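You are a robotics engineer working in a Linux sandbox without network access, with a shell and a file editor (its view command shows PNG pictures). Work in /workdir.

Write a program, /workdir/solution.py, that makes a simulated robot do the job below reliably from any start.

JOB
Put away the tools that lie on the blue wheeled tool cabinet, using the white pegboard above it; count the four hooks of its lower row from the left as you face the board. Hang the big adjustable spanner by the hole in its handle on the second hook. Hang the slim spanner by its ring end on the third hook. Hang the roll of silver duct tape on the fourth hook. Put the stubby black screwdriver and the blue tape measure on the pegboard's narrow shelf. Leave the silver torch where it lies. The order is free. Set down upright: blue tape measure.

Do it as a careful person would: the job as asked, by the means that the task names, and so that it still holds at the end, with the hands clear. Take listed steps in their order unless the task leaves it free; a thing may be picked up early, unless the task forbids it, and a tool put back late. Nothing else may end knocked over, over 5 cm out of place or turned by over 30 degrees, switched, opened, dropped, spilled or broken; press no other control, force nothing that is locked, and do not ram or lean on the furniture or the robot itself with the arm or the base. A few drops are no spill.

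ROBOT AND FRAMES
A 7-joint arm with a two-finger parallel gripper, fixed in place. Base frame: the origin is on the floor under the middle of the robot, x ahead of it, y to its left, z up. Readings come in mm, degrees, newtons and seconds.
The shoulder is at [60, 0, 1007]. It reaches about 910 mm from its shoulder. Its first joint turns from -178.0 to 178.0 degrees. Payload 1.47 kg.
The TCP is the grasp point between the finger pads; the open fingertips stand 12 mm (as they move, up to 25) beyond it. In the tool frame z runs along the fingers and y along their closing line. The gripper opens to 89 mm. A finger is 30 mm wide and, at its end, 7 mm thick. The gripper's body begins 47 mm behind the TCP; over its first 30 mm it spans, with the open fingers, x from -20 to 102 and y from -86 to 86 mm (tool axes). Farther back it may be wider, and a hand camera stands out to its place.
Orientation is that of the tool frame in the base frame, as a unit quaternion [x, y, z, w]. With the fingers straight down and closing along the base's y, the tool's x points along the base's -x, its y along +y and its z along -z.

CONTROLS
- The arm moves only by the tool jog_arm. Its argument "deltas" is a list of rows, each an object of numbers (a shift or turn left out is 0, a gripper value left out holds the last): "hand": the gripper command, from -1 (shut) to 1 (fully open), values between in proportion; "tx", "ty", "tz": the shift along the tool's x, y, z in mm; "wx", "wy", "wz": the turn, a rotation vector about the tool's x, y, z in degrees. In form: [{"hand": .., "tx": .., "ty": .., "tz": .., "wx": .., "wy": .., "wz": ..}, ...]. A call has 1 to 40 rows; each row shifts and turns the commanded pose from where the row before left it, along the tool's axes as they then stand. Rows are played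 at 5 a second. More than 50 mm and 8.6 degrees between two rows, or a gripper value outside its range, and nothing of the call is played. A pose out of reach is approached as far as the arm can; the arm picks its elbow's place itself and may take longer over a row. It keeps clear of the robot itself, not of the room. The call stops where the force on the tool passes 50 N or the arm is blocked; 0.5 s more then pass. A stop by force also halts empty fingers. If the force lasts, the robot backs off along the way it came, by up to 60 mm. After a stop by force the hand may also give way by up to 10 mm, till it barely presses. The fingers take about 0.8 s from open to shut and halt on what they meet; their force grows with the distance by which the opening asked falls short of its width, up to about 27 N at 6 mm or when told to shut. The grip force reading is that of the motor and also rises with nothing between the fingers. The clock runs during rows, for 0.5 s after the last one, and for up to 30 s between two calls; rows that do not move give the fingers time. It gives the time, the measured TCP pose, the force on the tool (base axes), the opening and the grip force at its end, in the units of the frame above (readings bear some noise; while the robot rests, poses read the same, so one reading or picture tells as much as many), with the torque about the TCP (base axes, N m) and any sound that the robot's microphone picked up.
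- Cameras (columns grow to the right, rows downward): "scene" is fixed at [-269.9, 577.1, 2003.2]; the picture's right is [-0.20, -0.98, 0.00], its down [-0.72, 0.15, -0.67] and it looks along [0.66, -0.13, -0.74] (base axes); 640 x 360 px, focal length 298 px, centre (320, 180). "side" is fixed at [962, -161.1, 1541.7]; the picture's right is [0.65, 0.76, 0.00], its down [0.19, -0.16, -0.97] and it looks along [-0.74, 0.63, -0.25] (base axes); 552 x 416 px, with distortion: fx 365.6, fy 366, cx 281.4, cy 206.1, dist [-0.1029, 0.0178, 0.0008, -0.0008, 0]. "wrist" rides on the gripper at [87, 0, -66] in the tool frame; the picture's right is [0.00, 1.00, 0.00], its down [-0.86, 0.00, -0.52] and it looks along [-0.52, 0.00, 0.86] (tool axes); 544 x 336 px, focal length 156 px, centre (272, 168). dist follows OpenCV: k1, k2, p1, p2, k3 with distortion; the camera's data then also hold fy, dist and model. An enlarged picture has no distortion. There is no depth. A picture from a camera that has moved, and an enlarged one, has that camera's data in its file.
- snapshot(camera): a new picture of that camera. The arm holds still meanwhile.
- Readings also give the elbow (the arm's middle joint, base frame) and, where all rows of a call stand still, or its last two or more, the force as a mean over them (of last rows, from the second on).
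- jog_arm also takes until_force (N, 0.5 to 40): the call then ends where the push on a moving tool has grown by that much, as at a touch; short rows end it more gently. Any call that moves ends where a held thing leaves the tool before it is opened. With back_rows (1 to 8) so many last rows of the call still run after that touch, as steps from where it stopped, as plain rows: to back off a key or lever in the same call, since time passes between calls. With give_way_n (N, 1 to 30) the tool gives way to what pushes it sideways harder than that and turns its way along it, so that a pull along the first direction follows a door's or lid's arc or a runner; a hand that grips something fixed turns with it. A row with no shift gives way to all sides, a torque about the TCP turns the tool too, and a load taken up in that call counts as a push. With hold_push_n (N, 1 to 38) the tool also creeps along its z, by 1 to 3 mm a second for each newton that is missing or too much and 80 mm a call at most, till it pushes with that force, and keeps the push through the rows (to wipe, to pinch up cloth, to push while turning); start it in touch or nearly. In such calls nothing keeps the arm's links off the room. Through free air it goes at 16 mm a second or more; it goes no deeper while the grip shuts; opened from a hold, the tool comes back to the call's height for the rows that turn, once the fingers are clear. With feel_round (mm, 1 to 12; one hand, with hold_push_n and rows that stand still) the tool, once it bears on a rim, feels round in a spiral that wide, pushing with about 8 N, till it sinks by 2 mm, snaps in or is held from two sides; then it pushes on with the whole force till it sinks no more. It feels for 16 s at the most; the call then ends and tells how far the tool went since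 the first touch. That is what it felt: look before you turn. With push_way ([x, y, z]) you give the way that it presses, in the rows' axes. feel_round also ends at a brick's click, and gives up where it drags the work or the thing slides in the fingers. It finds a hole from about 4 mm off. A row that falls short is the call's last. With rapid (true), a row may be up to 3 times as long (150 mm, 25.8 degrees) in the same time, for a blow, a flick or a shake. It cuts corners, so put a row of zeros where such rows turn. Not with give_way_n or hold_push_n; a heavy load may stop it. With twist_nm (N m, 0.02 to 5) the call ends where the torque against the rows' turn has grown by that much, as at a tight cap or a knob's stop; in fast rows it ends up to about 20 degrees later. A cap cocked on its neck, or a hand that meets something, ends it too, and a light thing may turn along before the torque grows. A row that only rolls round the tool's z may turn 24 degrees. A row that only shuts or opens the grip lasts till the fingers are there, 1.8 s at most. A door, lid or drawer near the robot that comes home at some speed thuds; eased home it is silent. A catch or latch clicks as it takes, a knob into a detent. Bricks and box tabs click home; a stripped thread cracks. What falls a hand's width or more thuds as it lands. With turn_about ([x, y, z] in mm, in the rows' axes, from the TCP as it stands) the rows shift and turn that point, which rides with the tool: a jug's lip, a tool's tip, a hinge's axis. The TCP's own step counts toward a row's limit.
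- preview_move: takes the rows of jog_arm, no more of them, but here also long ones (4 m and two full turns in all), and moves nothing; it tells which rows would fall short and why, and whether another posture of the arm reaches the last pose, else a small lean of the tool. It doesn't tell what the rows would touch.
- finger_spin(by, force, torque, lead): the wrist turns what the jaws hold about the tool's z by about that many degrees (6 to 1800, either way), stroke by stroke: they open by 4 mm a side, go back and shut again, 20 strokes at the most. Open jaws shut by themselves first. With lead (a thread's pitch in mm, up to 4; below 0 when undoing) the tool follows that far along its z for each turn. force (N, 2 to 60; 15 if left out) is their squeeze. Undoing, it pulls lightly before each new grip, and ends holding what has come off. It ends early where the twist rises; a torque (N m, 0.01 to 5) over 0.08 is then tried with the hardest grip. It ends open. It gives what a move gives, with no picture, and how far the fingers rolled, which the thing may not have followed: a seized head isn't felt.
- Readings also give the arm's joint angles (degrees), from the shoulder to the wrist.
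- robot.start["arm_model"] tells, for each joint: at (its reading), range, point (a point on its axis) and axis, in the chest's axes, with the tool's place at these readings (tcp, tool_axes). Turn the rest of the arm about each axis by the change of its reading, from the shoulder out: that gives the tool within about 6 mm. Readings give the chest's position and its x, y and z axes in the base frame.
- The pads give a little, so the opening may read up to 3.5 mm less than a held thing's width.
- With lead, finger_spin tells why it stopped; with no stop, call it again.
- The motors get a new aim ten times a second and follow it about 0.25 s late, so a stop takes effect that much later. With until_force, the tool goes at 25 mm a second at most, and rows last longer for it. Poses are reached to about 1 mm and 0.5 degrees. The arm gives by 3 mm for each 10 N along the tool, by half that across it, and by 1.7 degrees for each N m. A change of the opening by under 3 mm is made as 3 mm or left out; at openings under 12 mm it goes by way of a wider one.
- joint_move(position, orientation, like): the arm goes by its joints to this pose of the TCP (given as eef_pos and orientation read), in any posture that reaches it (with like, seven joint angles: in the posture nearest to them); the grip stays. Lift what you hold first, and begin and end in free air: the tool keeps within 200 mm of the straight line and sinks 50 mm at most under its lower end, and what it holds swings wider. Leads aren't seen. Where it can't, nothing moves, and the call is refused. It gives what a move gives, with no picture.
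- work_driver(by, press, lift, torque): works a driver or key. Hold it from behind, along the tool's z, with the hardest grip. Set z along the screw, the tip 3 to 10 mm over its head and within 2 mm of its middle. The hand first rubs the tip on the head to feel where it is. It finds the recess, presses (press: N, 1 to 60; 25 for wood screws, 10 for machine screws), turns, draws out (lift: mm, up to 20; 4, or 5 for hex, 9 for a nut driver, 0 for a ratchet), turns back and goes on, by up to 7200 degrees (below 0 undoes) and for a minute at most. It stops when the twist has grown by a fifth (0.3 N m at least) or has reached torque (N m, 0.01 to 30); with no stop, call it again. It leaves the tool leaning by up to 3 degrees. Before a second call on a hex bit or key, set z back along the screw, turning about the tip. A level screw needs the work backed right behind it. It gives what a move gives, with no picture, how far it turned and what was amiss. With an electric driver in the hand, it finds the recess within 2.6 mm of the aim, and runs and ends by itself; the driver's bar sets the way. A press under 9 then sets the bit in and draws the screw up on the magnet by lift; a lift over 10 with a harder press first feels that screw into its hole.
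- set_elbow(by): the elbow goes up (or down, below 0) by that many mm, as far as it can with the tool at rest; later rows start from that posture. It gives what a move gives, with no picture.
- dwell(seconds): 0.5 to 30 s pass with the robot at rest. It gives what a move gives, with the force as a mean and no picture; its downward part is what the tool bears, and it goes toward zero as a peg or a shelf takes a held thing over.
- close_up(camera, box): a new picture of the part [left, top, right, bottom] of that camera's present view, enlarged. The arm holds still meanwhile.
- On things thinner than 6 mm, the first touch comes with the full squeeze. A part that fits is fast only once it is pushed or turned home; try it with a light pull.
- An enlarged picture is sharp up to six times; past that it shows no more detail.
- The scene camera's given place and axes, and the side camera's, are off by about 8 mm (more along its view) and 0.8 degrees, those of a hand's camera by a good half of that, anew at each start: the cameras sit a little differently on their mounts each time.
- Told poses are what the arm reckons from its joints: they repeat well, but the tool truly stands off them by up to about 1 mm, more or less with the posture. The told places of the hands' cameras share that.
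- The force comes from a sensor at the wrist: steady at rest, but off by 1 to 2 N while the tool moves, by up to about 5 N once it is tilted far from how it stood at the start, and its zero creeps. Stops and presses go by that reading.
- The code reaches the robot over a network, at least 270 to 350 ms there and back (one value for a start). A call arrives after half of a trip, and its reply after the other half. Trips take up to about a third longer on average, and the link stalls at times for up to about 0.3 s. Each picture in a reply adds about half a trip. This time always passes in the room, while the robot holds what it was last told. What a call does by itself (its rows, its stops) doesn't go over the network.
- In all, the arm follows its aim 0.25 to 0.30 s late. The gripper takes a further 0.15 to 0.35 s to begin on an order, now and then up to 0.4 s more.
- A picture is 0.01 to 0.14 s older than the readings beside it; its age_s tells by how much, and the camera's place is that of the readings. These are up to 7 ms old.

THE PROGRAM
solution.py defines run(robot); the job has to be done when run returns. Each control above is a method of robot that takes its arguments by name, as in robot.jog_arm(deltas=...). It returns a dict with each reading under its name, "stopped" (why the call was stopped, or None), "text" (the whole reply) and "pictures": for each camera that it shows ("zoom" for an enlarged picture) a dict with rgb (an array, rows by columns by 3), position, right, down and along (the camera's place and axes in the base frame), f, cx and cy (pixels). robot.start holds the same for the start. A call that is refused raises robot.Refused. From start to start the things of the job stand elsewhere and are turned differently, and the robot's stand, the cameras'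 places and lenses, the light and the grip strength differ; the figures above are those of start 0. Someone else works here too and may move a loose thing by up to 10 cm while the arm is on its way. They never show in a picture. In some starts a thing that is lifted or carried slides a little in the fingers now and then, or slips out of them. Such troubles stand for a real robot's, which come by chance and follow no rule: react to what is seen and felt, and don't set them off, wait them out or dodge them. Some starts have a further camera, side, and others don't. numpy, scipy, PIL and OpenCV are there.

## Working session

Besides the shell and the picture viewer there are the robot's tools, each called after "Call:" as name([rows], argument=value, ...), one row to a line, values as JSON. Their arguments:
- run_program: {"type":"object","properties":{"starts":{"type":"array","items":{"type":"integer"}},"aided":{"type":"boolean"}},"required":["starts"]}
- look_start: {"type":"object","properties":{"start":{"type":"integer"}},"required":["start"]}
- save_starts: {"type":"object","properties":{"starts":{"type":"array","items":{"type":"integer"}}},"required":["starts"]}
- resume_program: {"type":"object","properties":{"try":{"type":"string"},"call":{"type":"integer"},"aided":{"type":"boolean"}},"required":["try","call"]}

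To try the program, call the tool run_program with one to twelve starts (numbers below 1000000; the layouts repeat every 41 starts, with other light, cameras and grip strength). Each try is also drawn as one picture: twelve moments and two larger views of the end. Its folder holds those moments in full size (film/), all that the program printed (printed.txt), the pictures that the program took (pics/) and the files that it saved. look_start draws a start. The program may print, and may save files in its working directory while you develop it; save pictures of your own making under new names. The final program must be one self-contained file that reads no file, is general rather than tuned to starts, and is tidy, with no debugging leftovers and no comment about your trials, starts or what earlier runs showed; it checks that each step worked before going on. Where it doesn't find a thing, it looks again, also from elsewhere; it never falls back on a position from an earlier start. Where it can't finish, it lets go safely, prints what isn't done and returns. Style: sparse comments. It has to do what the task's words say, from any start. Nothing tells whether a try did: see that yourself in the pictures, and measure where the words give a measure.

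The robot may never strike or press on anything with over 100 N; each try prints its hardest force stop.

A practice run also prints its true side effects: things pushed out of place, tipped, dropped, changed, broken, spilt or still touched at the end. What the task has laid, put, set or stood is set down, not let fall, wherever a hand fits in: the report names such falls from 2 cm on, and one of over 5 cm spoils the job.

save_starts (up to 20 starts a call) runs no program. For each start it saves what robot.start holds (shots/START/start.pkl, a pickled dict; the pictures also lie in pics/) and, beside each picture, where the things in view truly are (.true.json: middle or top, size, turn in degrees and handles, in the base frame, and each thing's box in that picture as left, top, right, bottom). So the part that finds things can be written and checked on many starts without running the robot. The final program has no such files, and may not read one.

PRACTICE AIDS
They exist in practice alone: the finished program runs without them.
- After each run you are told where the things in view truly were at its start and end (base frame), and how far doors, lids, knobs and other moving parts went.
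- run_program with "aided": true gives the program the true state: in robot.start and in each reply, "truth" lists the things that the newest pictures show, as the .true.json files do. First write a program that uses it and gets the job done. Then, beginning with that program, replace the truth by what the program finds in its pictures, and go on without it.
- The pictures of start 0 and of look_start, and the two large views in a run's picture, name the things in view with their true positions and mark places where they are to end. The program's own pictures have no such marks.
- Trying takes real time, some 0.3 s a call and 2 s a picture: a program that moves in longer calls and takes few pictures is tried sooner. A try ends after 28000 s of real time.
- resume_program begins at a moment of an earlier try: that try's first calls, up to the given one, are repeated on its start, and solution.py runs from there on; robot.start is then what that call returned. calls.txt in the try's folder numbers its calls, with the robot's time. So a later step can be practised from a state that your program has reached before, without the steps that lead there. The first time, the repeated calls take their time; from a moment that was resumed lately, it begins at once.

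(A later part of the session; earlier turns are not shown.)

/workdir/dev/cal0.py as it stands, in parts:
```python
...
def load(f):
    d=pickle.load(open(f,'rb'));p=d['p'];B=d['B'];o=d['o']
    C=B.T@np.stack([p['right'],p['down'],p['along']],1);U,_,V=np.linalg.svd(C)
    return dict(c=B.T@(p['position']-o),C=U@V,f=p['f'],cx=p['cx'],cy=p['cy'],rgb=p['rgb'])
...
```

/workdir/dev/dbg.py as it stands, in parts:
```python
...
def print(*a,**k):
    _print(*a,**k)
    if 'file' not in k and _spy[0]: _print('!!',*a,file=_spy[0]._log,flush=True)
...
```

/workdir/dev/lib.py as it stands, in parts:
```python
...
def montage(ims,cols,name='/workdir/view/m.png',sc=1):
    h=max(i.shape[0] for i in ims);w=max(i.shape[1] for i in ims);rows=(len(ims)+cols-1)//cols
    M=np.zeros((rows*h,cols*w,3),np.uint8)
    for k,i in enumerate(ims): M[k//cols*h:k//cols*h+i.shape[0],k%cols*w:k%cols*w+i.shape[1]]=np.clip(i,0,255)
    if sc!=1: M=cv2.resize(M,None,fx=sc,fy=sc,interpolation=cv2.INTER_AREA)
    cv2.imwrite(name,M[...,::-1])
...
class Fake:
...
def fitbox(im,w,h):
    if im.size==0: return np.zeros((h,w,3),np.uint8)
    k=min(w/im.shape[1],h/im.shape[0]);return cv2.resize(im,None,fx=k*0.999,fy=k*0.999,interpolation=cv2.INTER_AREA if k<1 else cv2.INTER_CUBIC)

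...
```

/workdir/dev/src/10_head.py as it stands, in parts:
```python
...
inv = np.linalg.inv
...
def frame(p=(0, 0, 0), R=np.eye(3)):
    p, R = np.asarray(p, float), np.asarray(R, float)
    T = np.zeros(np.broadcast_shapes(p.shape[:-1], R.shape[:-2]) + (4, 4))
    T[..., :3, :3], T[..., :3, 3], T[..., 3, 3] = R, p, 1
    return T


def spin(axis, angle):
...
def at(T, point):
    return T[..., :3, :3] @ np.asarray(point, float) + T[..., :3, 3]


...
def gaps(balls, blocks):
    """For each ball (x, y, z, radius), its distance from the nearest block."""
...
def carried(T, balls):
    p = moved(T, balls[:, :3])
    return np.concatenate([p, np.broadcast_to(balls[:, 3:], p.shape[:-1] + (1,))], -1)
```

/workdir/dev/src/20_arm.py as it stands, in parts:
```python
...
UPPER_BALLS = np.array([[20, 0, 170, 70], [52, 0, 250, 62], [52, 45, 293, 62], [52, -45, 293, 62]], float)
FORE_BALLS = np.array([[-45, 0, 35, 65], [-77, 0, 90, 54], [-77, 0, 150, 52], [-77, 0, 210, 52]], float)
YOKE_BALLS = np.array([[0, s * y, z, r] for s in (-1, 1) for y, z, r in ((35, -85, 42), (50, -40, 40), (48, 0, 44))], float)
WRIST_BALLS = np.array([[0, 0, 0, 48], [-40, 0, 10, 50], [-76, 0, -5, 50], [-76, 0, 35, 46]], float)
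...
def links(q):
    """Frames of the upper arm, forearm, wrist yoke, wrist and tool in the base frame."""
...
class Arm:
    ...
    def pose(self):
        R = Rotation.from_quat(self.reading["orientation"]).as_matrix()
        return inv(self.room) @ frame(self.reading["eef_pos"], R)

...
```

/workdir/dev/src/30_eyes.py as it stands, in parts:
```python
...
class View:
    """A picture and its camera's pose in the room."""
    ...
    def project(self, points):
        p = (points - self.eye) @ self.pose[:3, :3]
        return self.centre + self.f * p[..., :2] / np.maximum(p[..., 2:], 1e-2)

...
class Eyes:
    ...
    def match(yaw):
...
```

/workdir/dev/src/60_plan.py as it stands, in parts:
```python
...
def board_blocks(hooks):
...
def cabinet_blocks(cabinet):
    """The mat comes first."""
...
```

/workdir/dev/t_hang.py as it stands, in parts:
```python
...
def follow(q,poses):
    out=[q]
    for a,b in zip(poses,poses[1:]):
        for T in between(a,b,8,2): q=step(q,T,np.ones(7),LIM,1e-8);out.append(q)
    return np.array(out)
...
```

```bash
cd /workdir/dev; for s in 6 11 13; do grep -n -B2 -A6 "no clear way" ../runs/017_start$s/spy.txt | grep -v "# fit" | sed -E "s/'sum': \{[^}]*\}//" | cut -c1-210; echo; done; cat > t_tmp.py <<'EOF'
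exec(open('/workdir/dev/lib.py').read())
import re
for run in sorted(glob.glob('/workdir/runs/01[5-7]*')):
  L=pickle.load(open(run+'/log.pkl','rb'));v=L['views'][-1]
  room=v['room'];bl=cabinet_blocks(v['cabinet'])+board_blocks(v['hooks']);out=[]
  for l in open(run+'/spy.txt'):
    m=re.match(r'(\d+) (\S+) .*-> [\d.]+ \[.*?\] (\[.*?\]) F',l)
    if not m: continue
    q=np.array(eval(m.group(3)),float)
    g=gaps(np.concatenate([carried(inv(room)@T,b) for T,b in zip(links(q),(UPPER_BALLS,FORE_BALLS,YOKE_BALLS,WRIST_BALLS))],-2),bl)
    if g.min()<50: out.append(f"{m.group(1)}:{g.min():.0f}(b{g.argmin()}){'!' if 'blocked' in l else ''}")
  print(os.path.basename(run),' '.join(out))
EOF
python3 t_tmp.py
```

```text
95-68 set_width<pick jog_arm {'rows': 1, } -> 207.7 [-185.5, -158.9, 996.3] [-36, 77, 82, 69, -6, 61, -82] F [0.1, -0.2, 0.2] w 32.0 None []
96-69 pick<put_away jog_arm {'rows': 10, } -> 210.7 [-124.1, -156.4, 1078.5] [-37, 71, 84, 59, -3, 74, -79] F [-0.7, -0.4, -2.7] w 32.0 None []
97:!! tape measure: no clear way for the arm
98:!! tape measure: no clear way for the arm
99-70 travel<present jog_arm {'rows': 12, } -> 219.4 [100.3, -208.3, 1159.5] [-64, 57, 87, 64, -4, 83, -65] F [-0.4, -0.2, -1.9] w 32.0 None []
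100-71 travel<present jog_arm {'rows': 12, } -> 223.5 [-44.4, -141.0, 1333.7] [-44, 23, 68, 68, -17, 46, -1] F [0.0, -0.3, -3.6] w 32.0 None []
101-72 travel<present jog_arm {'rows': 8, } -> 225.9 [-203.2, -124.2, 1319.2] [-18, 23, 49, 75, -39, 22, 23] F [0.0, -0.2, -2.5] w 32.0 None []
102-73 close_up {'camera': 'wrist', 'box': [73, 112, 435, 336]}

127-90 set_width<pick jog_arm {'rows': 1, } -> 256.9 [-242.6, -272.7, 1003.7] [-58, 13, 46, 99, -10, 72, 98] F [0.2, -0.2, 0.3] w 20.5 None []
128-91 pick<put_away jog_arm {'rows': 8, } -> 260.2 [-243.7, -273.0, 1085.6] [-55, 13, 45, 85, -10, 86, 98] F [0.1, -0.3, -2.4] w 20.5 None []
129:!! duct tape: no clear way for the arm
130-92 travel<present jog_arm {'rows': 12, } -> 266.8 [-107.9, -213.1, 1306.4] [-78, -3, 36, 75, 22, 79, 37] F [0.4, -0.5, -2.5] w 20.5 None []
131-93 travel<present jog_arm {'rows': 12, } -> 270.1 [52.7, -198.7, 1389.2] [-83, -6, 18, 75, 38, 71, 16] F [0.6, -0.6, -2.1] w 20.5 None []
132-94 travel<present jog_arm {'rows': 12, } -> 273.4 [214.7, -216.4, 1397.7] [-89, -4, 7, 77, 48, 66, 14] F [0.1, -0.3, -1.9] w 20.5 None []
133-95 travel<present jog_arm {'rows': 12, } -> 276.8 [358.7, -204.9, 1394.0] [-90, 3, -1, 80, 73, 51, 6] F [0.5, -0.6, -1.3] w 20.5 None []
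134-96 travel<present jog_arm {'rows': 3, } -> 278.4 [368.2, -169.2, 1378.8] [-88, 7, 1, 82, 88, 42, 2] F [0.7, -0.3, -1.9] w 20.5 None []
135-97 close_up {'camera': 'wrist', 'box': [0, 91, 364, 316]}

123-83 set_width<pick jog_arm {'rows': 1, } -> 219.9 [-205.6, -235.1, 1006.4] [70, 39, 36, 68, -36, 65, -136] F [0.1, 0.4, 0.1] w 22.4 None []
124-84 pick<put_away jog_arm {'rows': 9, } -> 222.7 [-197.8, -256.0, 1088.7] [71, 35, 38, 60, -34, 76, -138] F [0.4, 0.7, -2.6] w 22.4 None []
125:!! duct tape: no clear way for the arm
126-85 travel<present jog_arm {'rows': 12, } -> 228.6 [-71.9, -215.5, 1255.9] [67, 6, 26, 84, -50, 58, -78] F [-0.1, 0.1, -3.8] w 22.1 None []
127-86 travel<present jog_arm {'rows': 12, } -> 232.2 [125.0, -243.0, 1376.2] [58, -24, 10, 109, -52, 33, -24] F [-0.4, 0.2, -4.5] w 22.1 None []
128-87 travel<present jog_arm {'rows': 12, } -> 235.7 [364.0, -172.0, 1379.9] [32, -16, 2, 106, -89, 8, 0] F [-0.4, -0.0, -5.1] w 21.8 None []
129-88 close_up {'camera': 'wrist', 'box': [200, 67, 544, 279]}

015_start2 
016_start1 77:45(b16) 79:45(b16) 98:17(b14) 100:17(b14)
016_start3 40:40(b17) 41:47(b17) 42:48(b17) 43:48(b17) 53:46(b13) 55:46(b13)
016_start4 35:40(b17) 36:48(b17) 47:41(b10) 49:41(b10) 64:37(b10) 66:37(b10)
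016_start5 36:39(b17) 37:47(b17) 58:48(b17)
017_start11 49:47(b17) 51:48(b17)
017_start13 
017_start23 27:30(b10) 29:30(b10)
017_start6 63:30(b16) 66:21(b10) 68:21(b10) 69:22(b16) 184:50(b3) 185:50(b3) 208:49(b3)! 209:49(b3) 210:49(b3) 211:49(b3)! 212:49(b3)! 213:49(b3)! 214:49(b3) 215:47(b3) 216:47(b3)
017_start7 39:40(b17) 40:49(b17)
017_start8 
```

```bash
cd /workdir/dev; cat > t_tmp.py <<'EOF'
exec(open('/workdir/dev/lib.py').read())
L=pickle.load(open('/workdir/runs/017_start6/log.pkl','rb'));v=L['views'][-1]
room=v['room'];print(v['cabinet'],room)
for q in ([-51,92,125,82,-174,25,61],[-49,91,126,79,-175,25,62],[-53,90,122,82,-175,26,66]):
    q=np.array(q,float)
    B=np.concatenate([carried(inv(room)@T,b) for T,b in zip(links(q),(UPPER_BALLS,FORE_BALLS,YOKE_BALLS,WRIST_BALLS))],-2)
    print(np.c_[B,gaps(B,cabinet_blocks(v['cabinet']))][:10].round())
EOF
python3 t_tmp.py; ls ../runs/017_start6 ../runs/018_start6 ../runs/018_start6/film
```

```text
[[   1.     -0.      0.      0.03]
 [   0.      1.      0.   -207.95]
 [   0.      0.      1.      0.  ]
 [   0.      0.      0.      1.  ]] [[ -0.     1.     0.   875.75]
 [ -1.    -0.     0.    49.33]
 [  0.     0.     1.     0.  ]
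 [  0.     0.     0.     1.  ]]
[[ 172. -696. 1013.   70.  160.]
 [ 218. -625. 1028.   62.  111.]
 [ 268. -617. 1063.   62.  126.]
 [ 234. -578.  990.   62.   52.]
 [ 275. -548. 1041.   65.   62.]
 [ 281. -491. 1069.   54.   58.]
 [ 257. -447. 1102.   52.   79.]
 [ 234. -403. 1136.   52.  114.]
 [ 233. -381. 1191.   42.  182.]
 [ 222. -354. 1228.   40.  226.]]
[[ 167. -692. 1016.   70.  158.]
 [ 211. -620. 1033.   62.  110.]
 [ 261. -611. 1069.   62.  126.]
 [ 226. -572.  996.   62.   49.]
 [ 268. -542. 1047.   65.   63.]
 [ 275. -485. 1074.   54.   60.]
 [ 252. -441. 1109.   52.   85.]
 [ 230. -397. 1143.   52.  122.]
 [ 229. -376. 1198.   42.  190.]
 [ 220. -348. 1236.   40.  235.]]
[[ 175. -700. 1018.   70.  166.]
 [ 223. -630. 1035.   62.  119.]
 [ 271. -623. 1073.   62.  137.]
 [ 243. -585.  996.   62.   61.]
 [ 282. -555. 1050.   65.   73.]
 [ 288. -497. 1076.   54.   68.]
 [ 264. -452. 1108.   52.   85.]
 [ 240. -407. 1139.   52.  116.]
 [ 236. -384. 1194.   42.  184.]
 [ 224. -356. 1230.   40.  227.]]
../runs/017_start6:
calls.txt
film
film.png
log.pkl
pics
printed.txt
solution.py
spy.txt

../runs/018_start6:
calls.txt
film
film.png
printed.txt
solution.py

../runs/018_start6/film:
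00_0s.png
01_20s.png
02_69s.png
03_94s.png
04_125s.png
05_154s.png
06_199s.png
07_237s.png
08_295s.png
09_346s.png
10_443s.png
11_517s.png
```

View /workdir/runs/018_start6/film/11_517s.png

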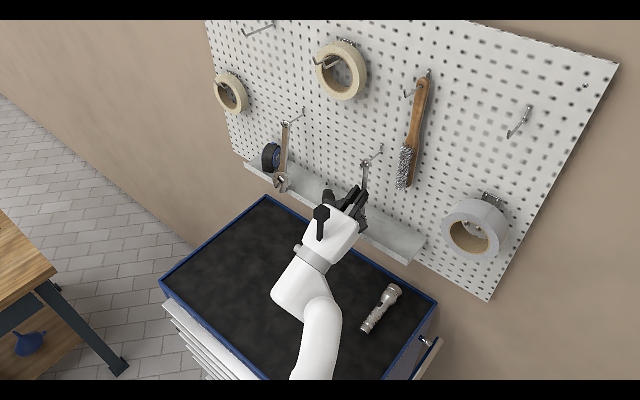

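View /workdir/runs/018_start6/film.png

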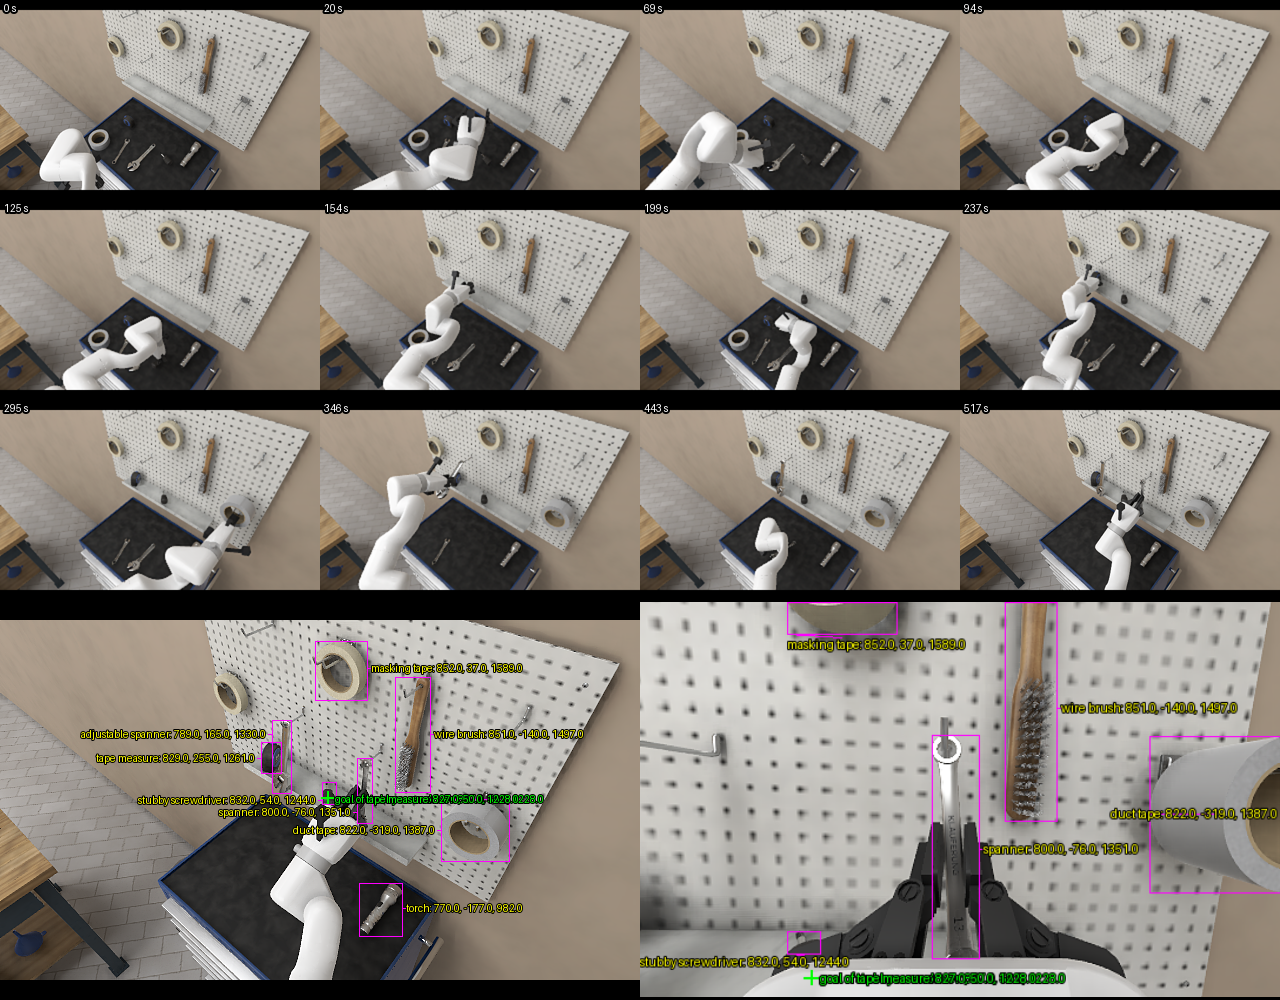

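```bash
cd /workdir/dev; cat > t_tmp.py <<'EOF'
exec(open('/workdir/dev/lib.py').read())
L=pickle.load(open('/workdir/runs/017_start6/log.pkl','rb'));v=L['views'][-1]
room=v['room'];F=Fake(6);print(F.start['pictures'].keys());ims=[]
for cam in F.start['pictures']:
    V=View(F.start['pictures'][cam],room);im=cv2.resize(V.rgb,None,fx=2,fy=2,interpolation=cv2.INTER_CUBIC).clip(0,255).astype(np.uint8)
    for p in [(234,-578,930),(275,-548,976),(337,-434,972),(-337,-434,972),(337,-479,935),(-337,-479,935)]:
        q=V.project(np.array(p,float))*2;cv2.circle(im,(int(q[0]),int(q[1])),4,(255,0,0),1)
    ims.append(im)
montage(ims,1)
for f in glob.glob('/workdir/shots/6/pics/*.true.json'):
    for t in json.load(open(f))['things']:
        if 'size' in t: print(t['name'],at(inv(room),t.get('centre',t.get('top'))).round(),t['size'],[k for k in t if k not in('name','size','centre','box','yaw')])
EOF
python3 t_tmp.py | sort -u
```

```text
adjustable spanner [  26. -276.  968.] [208.0, 56.0, 15.0] ['tilt', 'foot_top_z', 'handles']
bottom right pegboard hook [ 367.  -57. 1423.] [6.0, 42.0] ['top']
bottom second pegboard hook [-115.  -50. 1423.] [6.0, 38.0] ['top']
bottom third pegboard hook [ 113.  -50. 1423.] [6.0, 38.0] ['top']
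dict_keys(['scene', 'wrist', 'side'])
duct tape [-236. -361.  984.] [115.0, 115.0, 48.0] ['tilt', 'foot_top_z']
pegboard shelf [  -1.  -49. 1228.] [532.0, 90.0] ['top']
spanner [ -94. -325.  964.] [174.0, 30.0, 9.0] ['tilt', 'foot_top_z', 'handles']
stubby screwdriver [ 130. -204.  976.] [95.0, 36.0, 33.0] ['tilt', 'foot_top_z', 'handles']
tape measure [-195. -160.  993.] [72.0, 32.0, 67.0] ['tilt', 'foot_top_z']
```

View /workdir/view/m.png

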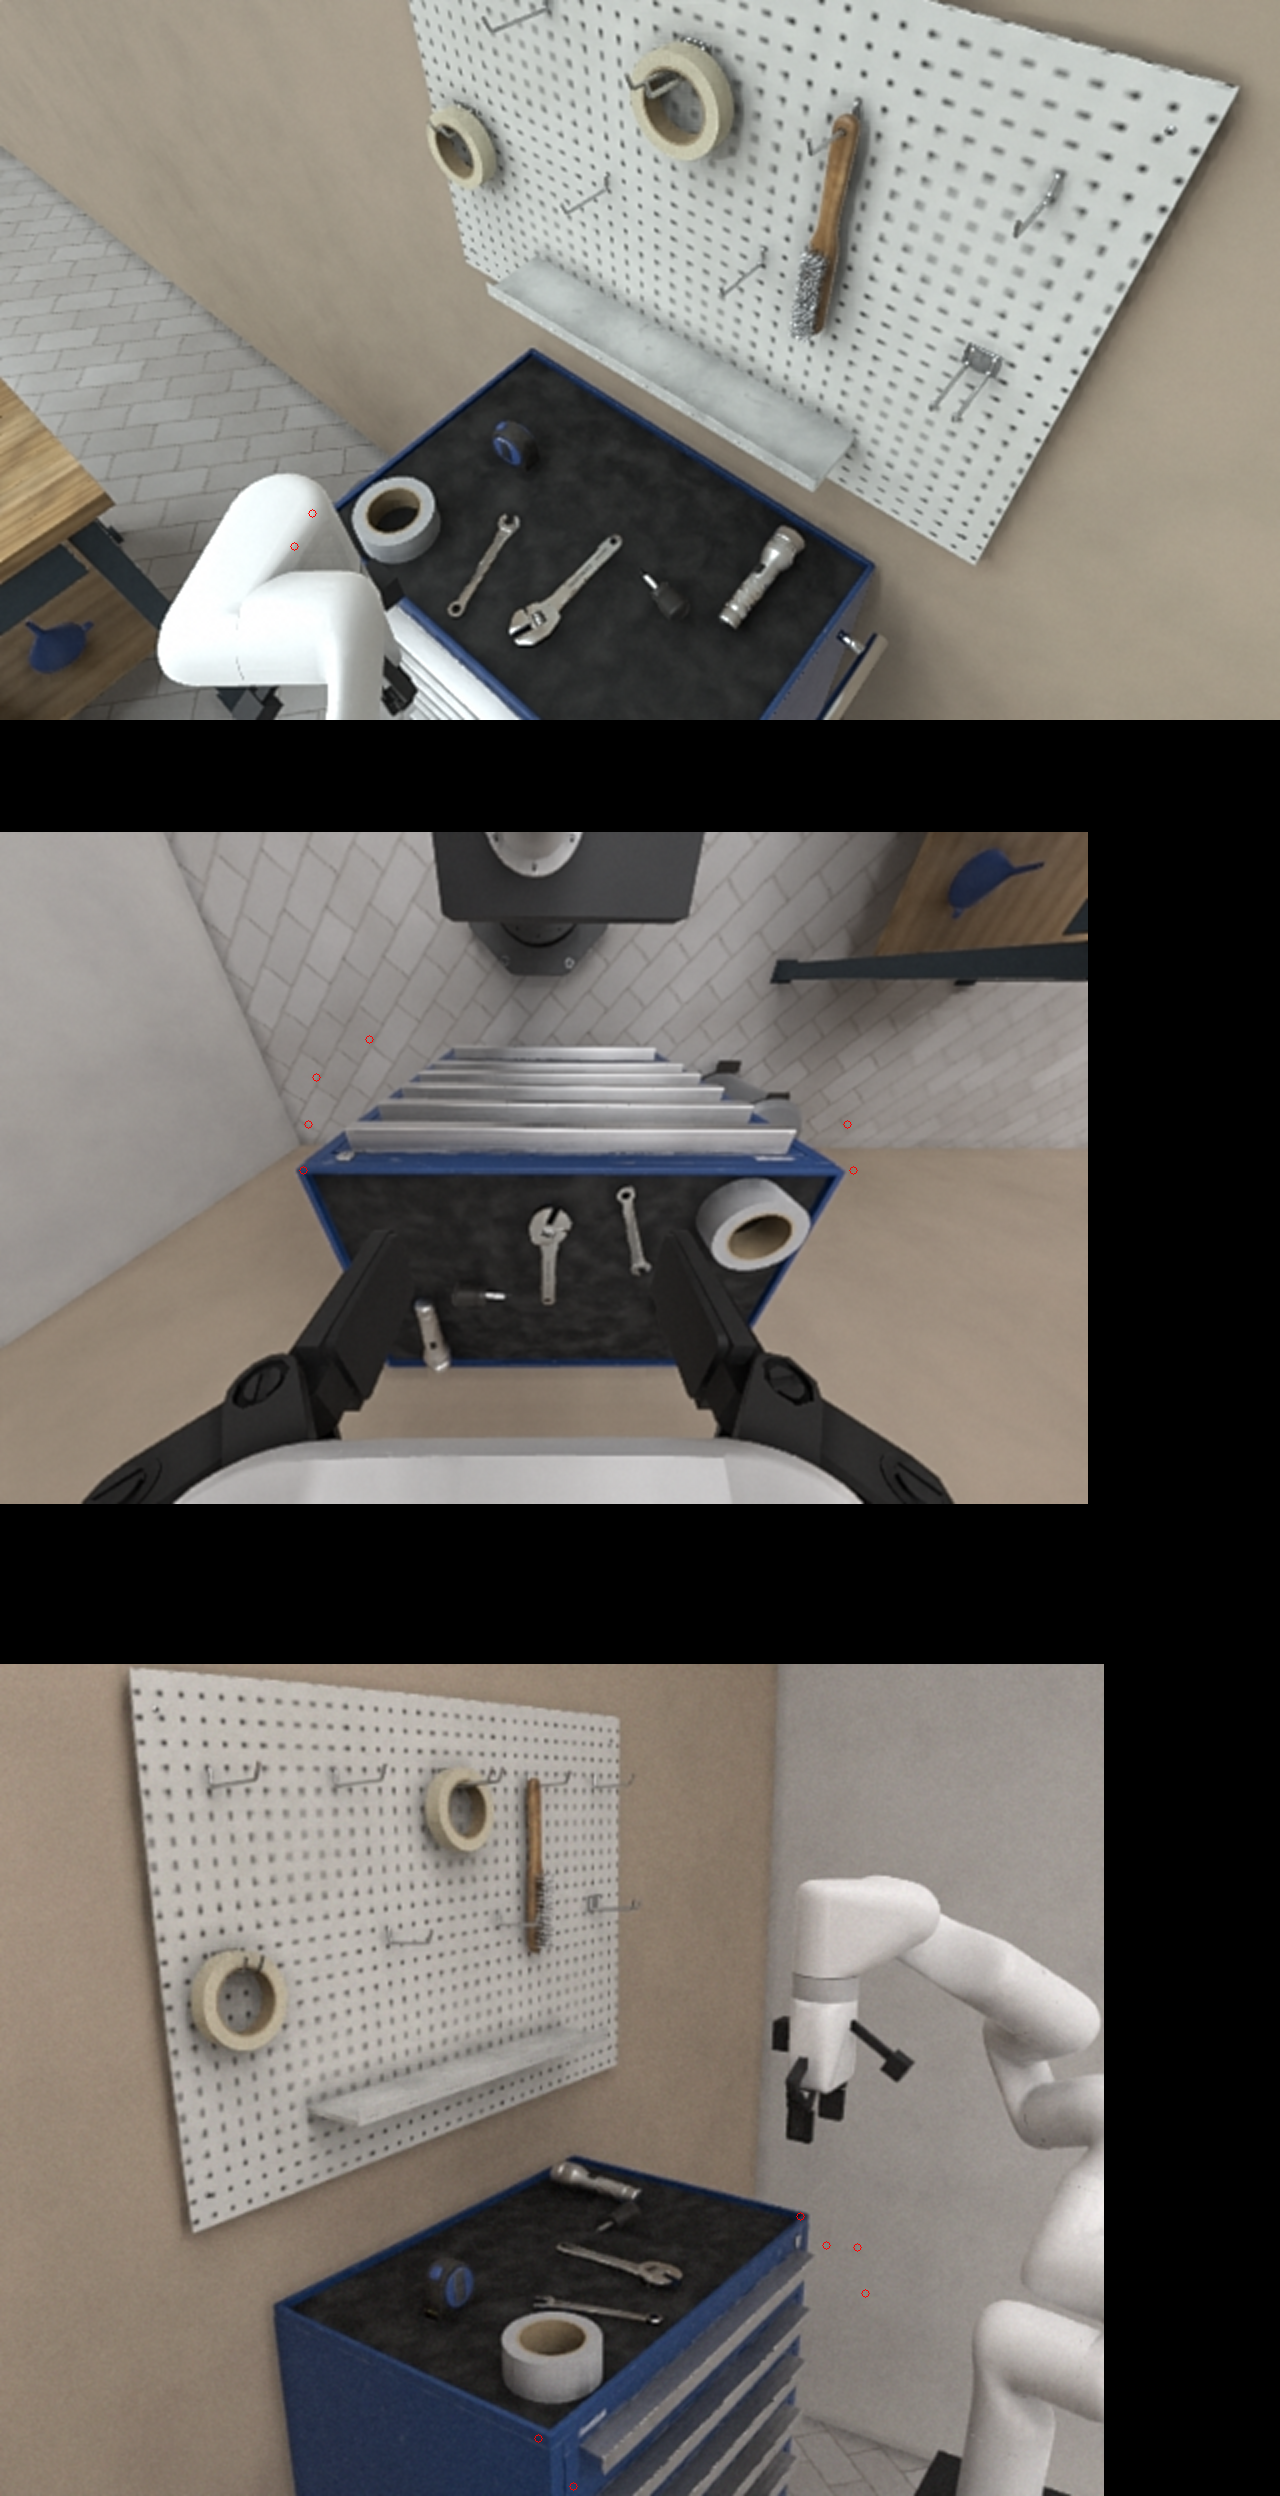

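```bash
cd /workdir/dev; cat > t_tmp.py <<'EOF'
exec(open('/workdir/dev/lib.py').read())
ims=[]
for s in range(0,40):
    F=Fake(s)
    if 'side' not in F.start['pictures']: continue
    P=F.start['pictures']['side'];V=View(P);im=cv2.resize(V.rgb,None,fx=1.3,fy=1.3,interpolation=cv2.INTER_CUBIC).clip(0,255).astype(np.uint8)
    q=np.array(F.start['joint angles'],float)
    B=np.concatenate([carried(T,b) for T,b in zip(links(q),(UPPER_BALLS,FORE_BALLS,YOKE_BALLS,WRIST_BALLS))],-2)
    ok=True
    for n,b in enumerate(B):
        p=(b[:3]-V.eye)@V.pose[:3,:3];u=p[:2]/p[2];r2=u@u;k=P.get('dist',[0,0]);u=u*(1+k[0]*r2+k[1]*r2*r2);px=(V.centre+V.f*u)*1.3
        if n==2: ok=60<px[0]<660
        cv2.circle(im,(int(px[0]),int(px[1])),int(V.f*1.3*b[3]/p[2]),(255,0,0) if n<4 else (0,160,0) if n<8 else (0,0,255),1)
    if ok: ims.append(im);print(s,q)
montage(ims[:4],2)
EOF
python3 t_tmp.py; grep -n "leant" ../runs/0*/calls.txt | head -5; grep -h -o "the forearm leant[^']*" ../runs/017_start6/spy.txt | sort | uniq -c;  grep -h -o "stopped in row 3: the arm was blocked[^']*" ../runs/017_start6/spy.txt | sort | uniq -c
```

```text
1 [  49.5  -38.2  -26.4   99.5  -17.6  114.5 -159.4]
3 [  56.3  -38.   -26.4   99.5  -17.4  114.5 -152.4]
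5 [  58.2  -38.1  -26.3   99.5  -17.4  114.5 -150.5]
7 [ 102.9  -37.6  -52.8   82.5  -33.4  118.  -140.5]
8 [  65.4  -35.6  -22.9   99.8  -14.4  113.  -139.3]
9 [ 103.9  -36.7  -53.    82.7  -32.5  117.3 -139.2]
10 [ 100.3  -40.2  -52.2   82.2  -35.9  119.8 -144. ]
11 [  60.5  -36.3  -23.9   99.8  -15.2  113.4 -145.2]
14 [ 103.5  -37.1  -52.8   82.7  -32.9  117.6 -139.7]
16 [  50.   -35.1  -21.7   99.9  -13.3  112.7 -153.2]
18 [  77.4  -46.6  -32.1   98.   -26.7  121.  -140.4]
20 [-96.3 -49.2  32.5  97.4  29.2 123.2 123.5]
21 [  77.6  -45.9  -31.9   98.1  -26.   120.3 -139.5]
26 [ 103.9  -36.6  -53.    82.7  -32.4  117.2 -139. ]
27 [ 104.8  -35.7  -53.1   82.8  -31.5  116.6 -137.7]
31 [  77.4  -46.7  -32.1   97.9  -26.9  121.1 -140.5]
32 [  77.9  -45.3  -31.7   98.1  -25.5  119.9 -138.8]
33 [-96.3 -49.1  32.6  97.4  29.1 123.2 123.4]
37 [  49.2  -38.2  -26.5   99.5  -17.6  114.6 -159.7]
38 [  53.7  -33.7  -18.7  100.1  -11.1  111.9 -146.3]
39 [-95.8 -49.3  32.6  97.3  29.3 123.4 124. ]
      1 the forearm leant on something, up to 18 N
      1 the forearm leant on something, up to 31 N
      1 the forearm leant on something, up to 35 N
      1 the forearm leant on something, up to 37 N
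      1 the forearm leant on something, up to 43 N
      2 the forearm leant on something, up to 44 N
      2 the forearm leant on something, up to 48 N
      2 the forearm leant on something, up to 50 N
      1 the forearm leant on something, up to 52 N
      1 the forearm leant on something, up to 54 N
      2 the forearm leant on something, up to 56 N
      1 stopped in row 3: the arm was blocked (forearm on something outside); the commanded pose is now the measured one
      1 stopped in row 3: the arm was blocked (forearm on something outside); the commanded pose is now the measured one [
```

View /workdir/view/m.png

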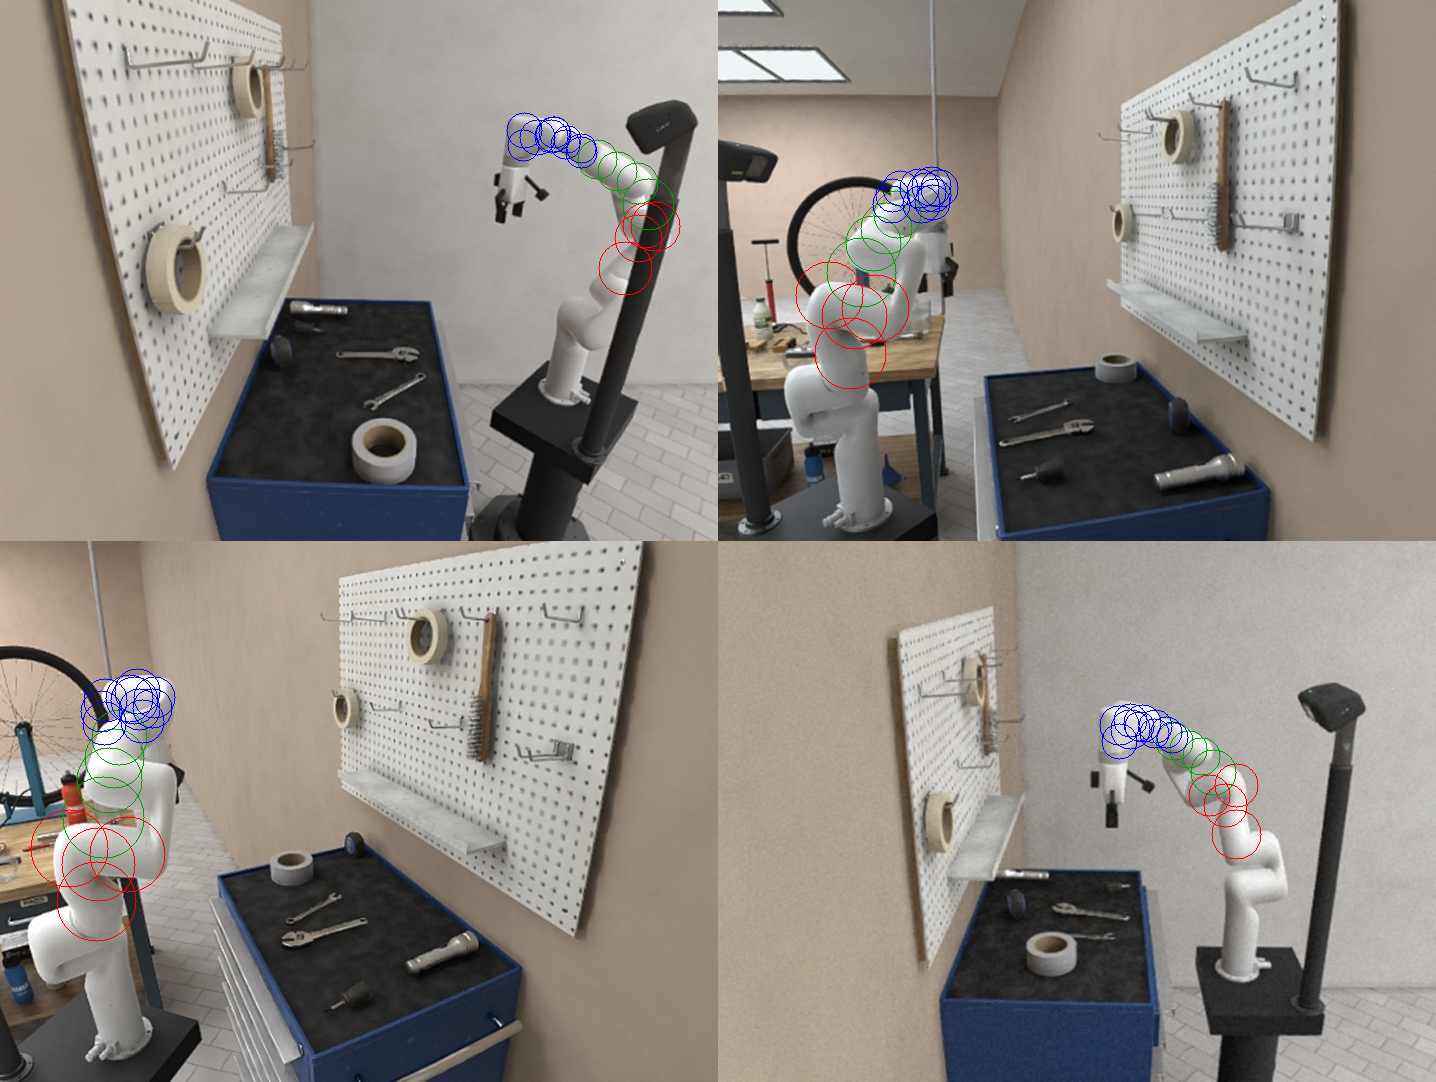

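```bash
cd /workdir/dev; cat > t_tmp.py <<'EOF'
exec(open('/workdir/dev/lib.py').read())
ims=[]
for s in map(int,sys.argv[1:]):
    F=Fake(s)
    P=F.start['pictures']['side'];V=View(P);sc=4;im=cv2.resize(V.rgb,None,fx=sc,fy=sc,interpolation=cv2.INTER_CUBIC).clip(0,255).astype(np.uint8)
    q=np.array(F.start['joint angles'],float)
    parts=[carried(T,b) for T,b in zip(links(q),(UPPER_BALLS,FORE_BALLS,YOKE_BALLS,WRIST_BALLS))];pts=[]
    for B,c in zip(parts,((255,0,0),(0,160,0),(0,0,255),(200,0,200))):
      for b in B:
        p=(b[:3]-V.eye)@V.pose[:3,:3];u=p[:2]/p[2];r2=u@u;k=P.get('dist',[0,0]);u=u*(1+k[0]*r2+k[1]*r2*r2);px=(V.centre+0.5+V.f*u)*sc;pts.append(px)
        cv2.circle(im,(int(px[0]),int(px[1])),int(V.f*sc*b[3]/p[2]),c,1)
    lo=np.clip(np.min(pts,0)-170,0,None).astype(int);hi=(np.max(pts,0)+170).astype(int)
    ims.append(fitbox(im[lo[1]:hi[1],lo[0]:hi[0]],450,480))
montage(ims,4)
EOF
python3 - <<'EOF'
import re
p='/workdir/dev/src/20_arm.py';s=open(p).read()
s=s.replace("FORE_BALLS = np.array([[-45, 0, 35, 65], [-77, 0, 90, 54], [-77, 0, 150, 52], [-77, 0, 210, 52]], float)",
"FORE_BALLS = np.array([[-77, 0, z, 50] for z in (90, 150, 210)]\n                      + [[0, -70, 0, 52], [-38, -80, 42, 46], [-77, -80, 90, 48], [-77, -40, 100, 48]], float)")
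open(p,'w').write(s)
EOF
python3 t_tmp.py 3 5 7 9 10 11 14 18 20 21 26 33
```

```text
(no output)
```

View /workdir/view/m.png

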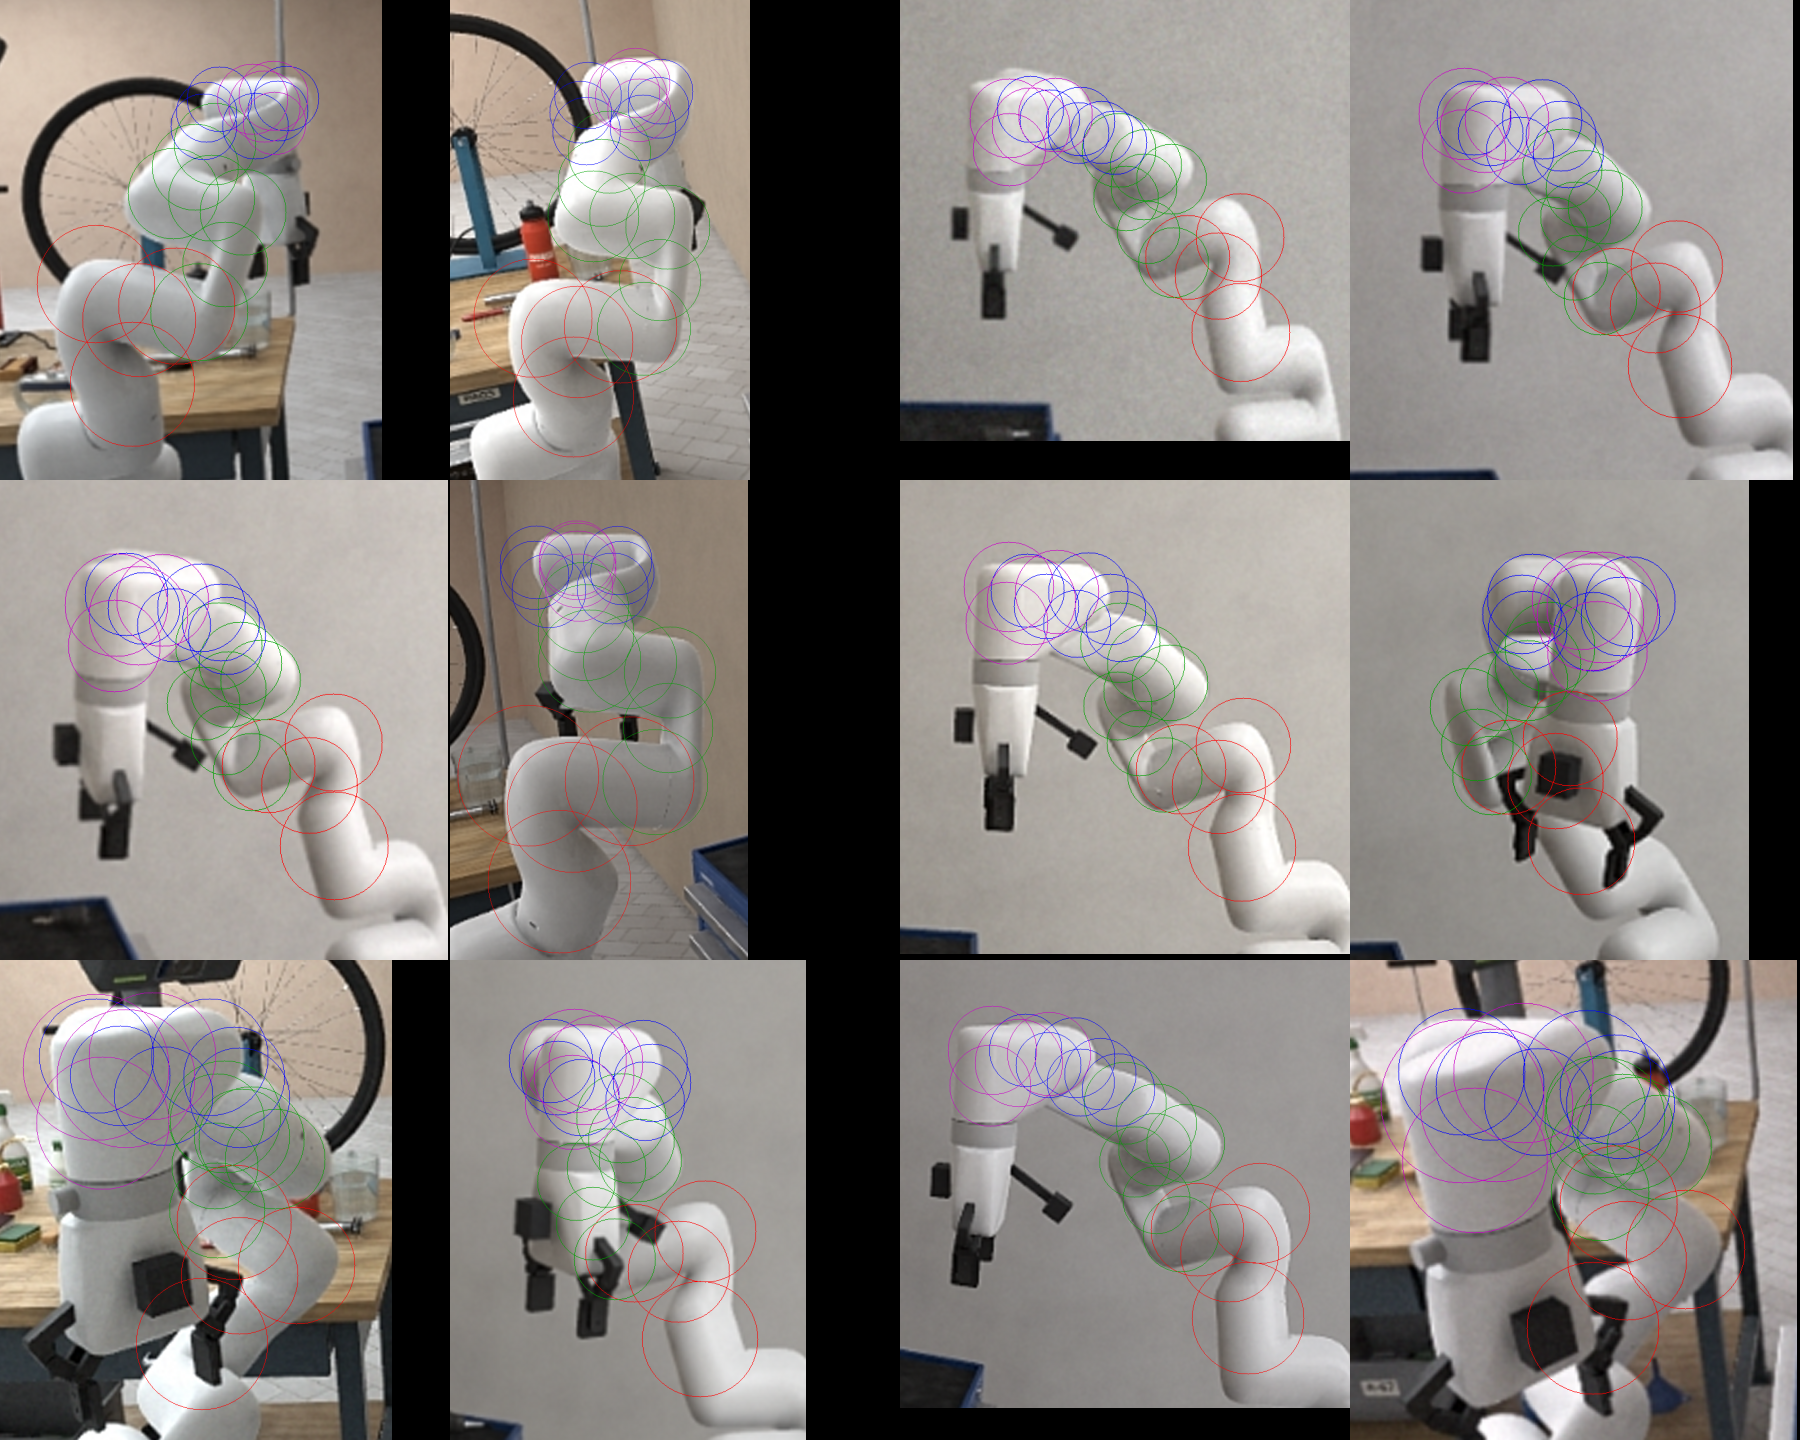

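```bash
cd /workdir/dev; cat > t_gap.py <<'EOF'
exec(open('/workdir/dev/lib.py').read())
import re
for run in sorted(sum([glob.glob(f'/workdir/runs/{r}*') for r in sys.argv[1].split(',')],[])):
  L=pickle.load(open(run+'/log.pkl','rb'));v=L['views'][-1]
  room=v['room'];bl=cabinet_blocks(v['cabinet'])+board_blocks(v['hooks']);out=[]
  for l in open(run+'/spy.txt'):
    m=re.match(r'(\d+) (\S+) .*-> [\d.]+ \[.*?\] (\[.*?\]) F',l)
    if not m: continue
    q=np.array(eval(m.group(3)),float)
    g=gaps(np.concatenate([carried(inv(room)@T,b) for T,b in zip(links(q),(UPPER_BALLS,FORE_BALLS,YOKE_BALLS,WRIST_BALLS))],-2),bl)
    if g.min()<40: out.append(f"{m.group(1)}:{g.min():.0f}(b{g.argmin()}){'!' if 'blocked' in l or 'leant' in l else ''}")
  print(os.path.basename(run),' '.join(out))
EOF
python3 t_gap.py 015,016,017
```

```text
015_start2 
016_start1 98:17(b17) 100:17(b17)
016_start3 
016_start4 64:37(b13) 66:37(b13)
016_start5 36:39(b20)
017_start11 
017_start13 
017_start23 27:30(b13) 29:30(b13)
017_start6 63:28(b9) 66:-16(b9) 68:-16(b9) 69:22(b19) 180:31(b9) 181:-1(b9) 182:-10(b9)! 183:1(b9)! 184:-13(b9)! 185:-13(b9)! 205:19(b9) 206:18(b9) 207:-1(b9) 208:-7(b9)! 209:-9(b9)! 210:-10(b9)! 211:-8(b9)! 212:-8(b9)! 213:-9(b9)! 214:-8(b9)! 215:-11(b9)! 216:-11(b9)!
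017_start7 39:40(b20)
017_start8 
```

```bash
cd /workdir/dev; cat > t_tmp.py <<'EOF'
src=open('/workdir/dev/t_hang.py').read();exec(src[:src.index('for s in map')])
L=pickle.load(open('/workdir/runs/017_start6/log.pkl','rb'));v=L['views'][-1]
room=v['room'];bl=cabinet_blocks(v['cabinet'])+board_blocks(v['hooks'])
for q in ([-69,48,94,82,-168,19,116],[-57,84,117,84,-175,26,76],[-60,80,117,86,-156,31,64],[24,9,26,87,-172,23,168],[6,6,44,96,-175,34,170]):
    q=np.array(q,float);T=links(q)[4]
    for pitch in (0,10,20):
        tr=follow(q,np.array([T,frame((0,0,-6))@T,frame((0,0,-6))@T@frame((0,0,-70),spin(1,pitch))]))
        g=gaps(np.concatenate([carried(inv(room)@T,b) for T,b in zip(links(tr),(UPPER_BALLS,FORE_BALLS,YOKE_BALLS,WRIST_BALLS))],-2),bl).min(1)
        print(q,pitch,tr[-1].round(),g[[0,1,len(g)//2,-1]].round(),links(tr[-1])[4][2,2].round(2))
EOF
python3 t_tmp.py
```

```text
[ -69.   48.   94.   82. -168.   19.  116.] 0 [ -88.   50.  107.  103. -170.   25.  119.] [176. 175. 203. 225.] 0.3
[ -69.   48.   94.   82. -168.   19.  116.] 10 [ -59.  109.  130.  107. -175.   34.   53.] [176. 175. 172. -34.] 0.45
[ -69.   48.   94.   82. -168.   19.  116.] 20 [ -46.  118.  142.  100. -175.   21.   37.] [176. 175. -48. -48.] 0.57
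[ -57.   84.  117.   84. -175.   26.   76.] 0 [ -67.   95.  120.  105. -175.   33.   70.] [31. 12. 17. 15.] 0.4
[ -57.   84.  117.   84. -175.   26.   76.] 10 [ -47.  118.  139.  100. -175.   23.   38.] [ 31.  12. -48. -48.] 0.53
[ -57.   84.  117.   84. -175.   26.   76.] 20 [ -36.  118.  149.   85. -175.    4.   28.] [ 31.  12. -48. -50.] 0.67
[ -60.   80.  117.   86. -156.   31.   64.] 0 [ -73.   85.  119.  106. -157.   37.   68.] [61. 57. 68. 82.] 0.28
[ -60.   80.  117.   86. -156.   31.   64.] 10 [ -68.   94.  121.  106. -175.   34.   73.] [61. 57. 47. 29.] 0.43
[ -60.   80.  117.   86. -156.   31.   64.] 20 [ -46.  118.  142.  100. -175.   23.   36.] [ 61.  57.  25. -48.] 0.56
[  24.    9.   26.   87. -172.   23.  168.] 0 [  43.   -6.    5.  107. -174.   29.  175.] [252. 246. 243. 243.] 0.3
[  24.    9.   26.   87. -172.   23.  168.] 10 [  81.   -5.  -31.  113. -175.   47.  173.] [252. 246. 225. 200.] 0.45
[  24.    9.   26.   87. -172.   23.  168.] 20 [ -15.    0.   64.  116. -175.   64.  175.] [252. 246. 206. 161.] 0.61
[   6.    6.   44.   96. -175.   34.  170.] 0 [  60.   -8.  -11.  115. -175.   41.  173.] [229. 224. 211. 215.] 0.39
[   6.    6.   44.   96. -175.   34.  170.] 10 [  47.   -5.    2.  119. -175.   58.  175.] [229. 224. 209. 177.] 0.55
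[   6.    6.   44.   96. -175.   34.  170.] 20 [  47.    0.    3.  121. -175.   74.  175.] [229. 224. 179. 140.] 0.68
```

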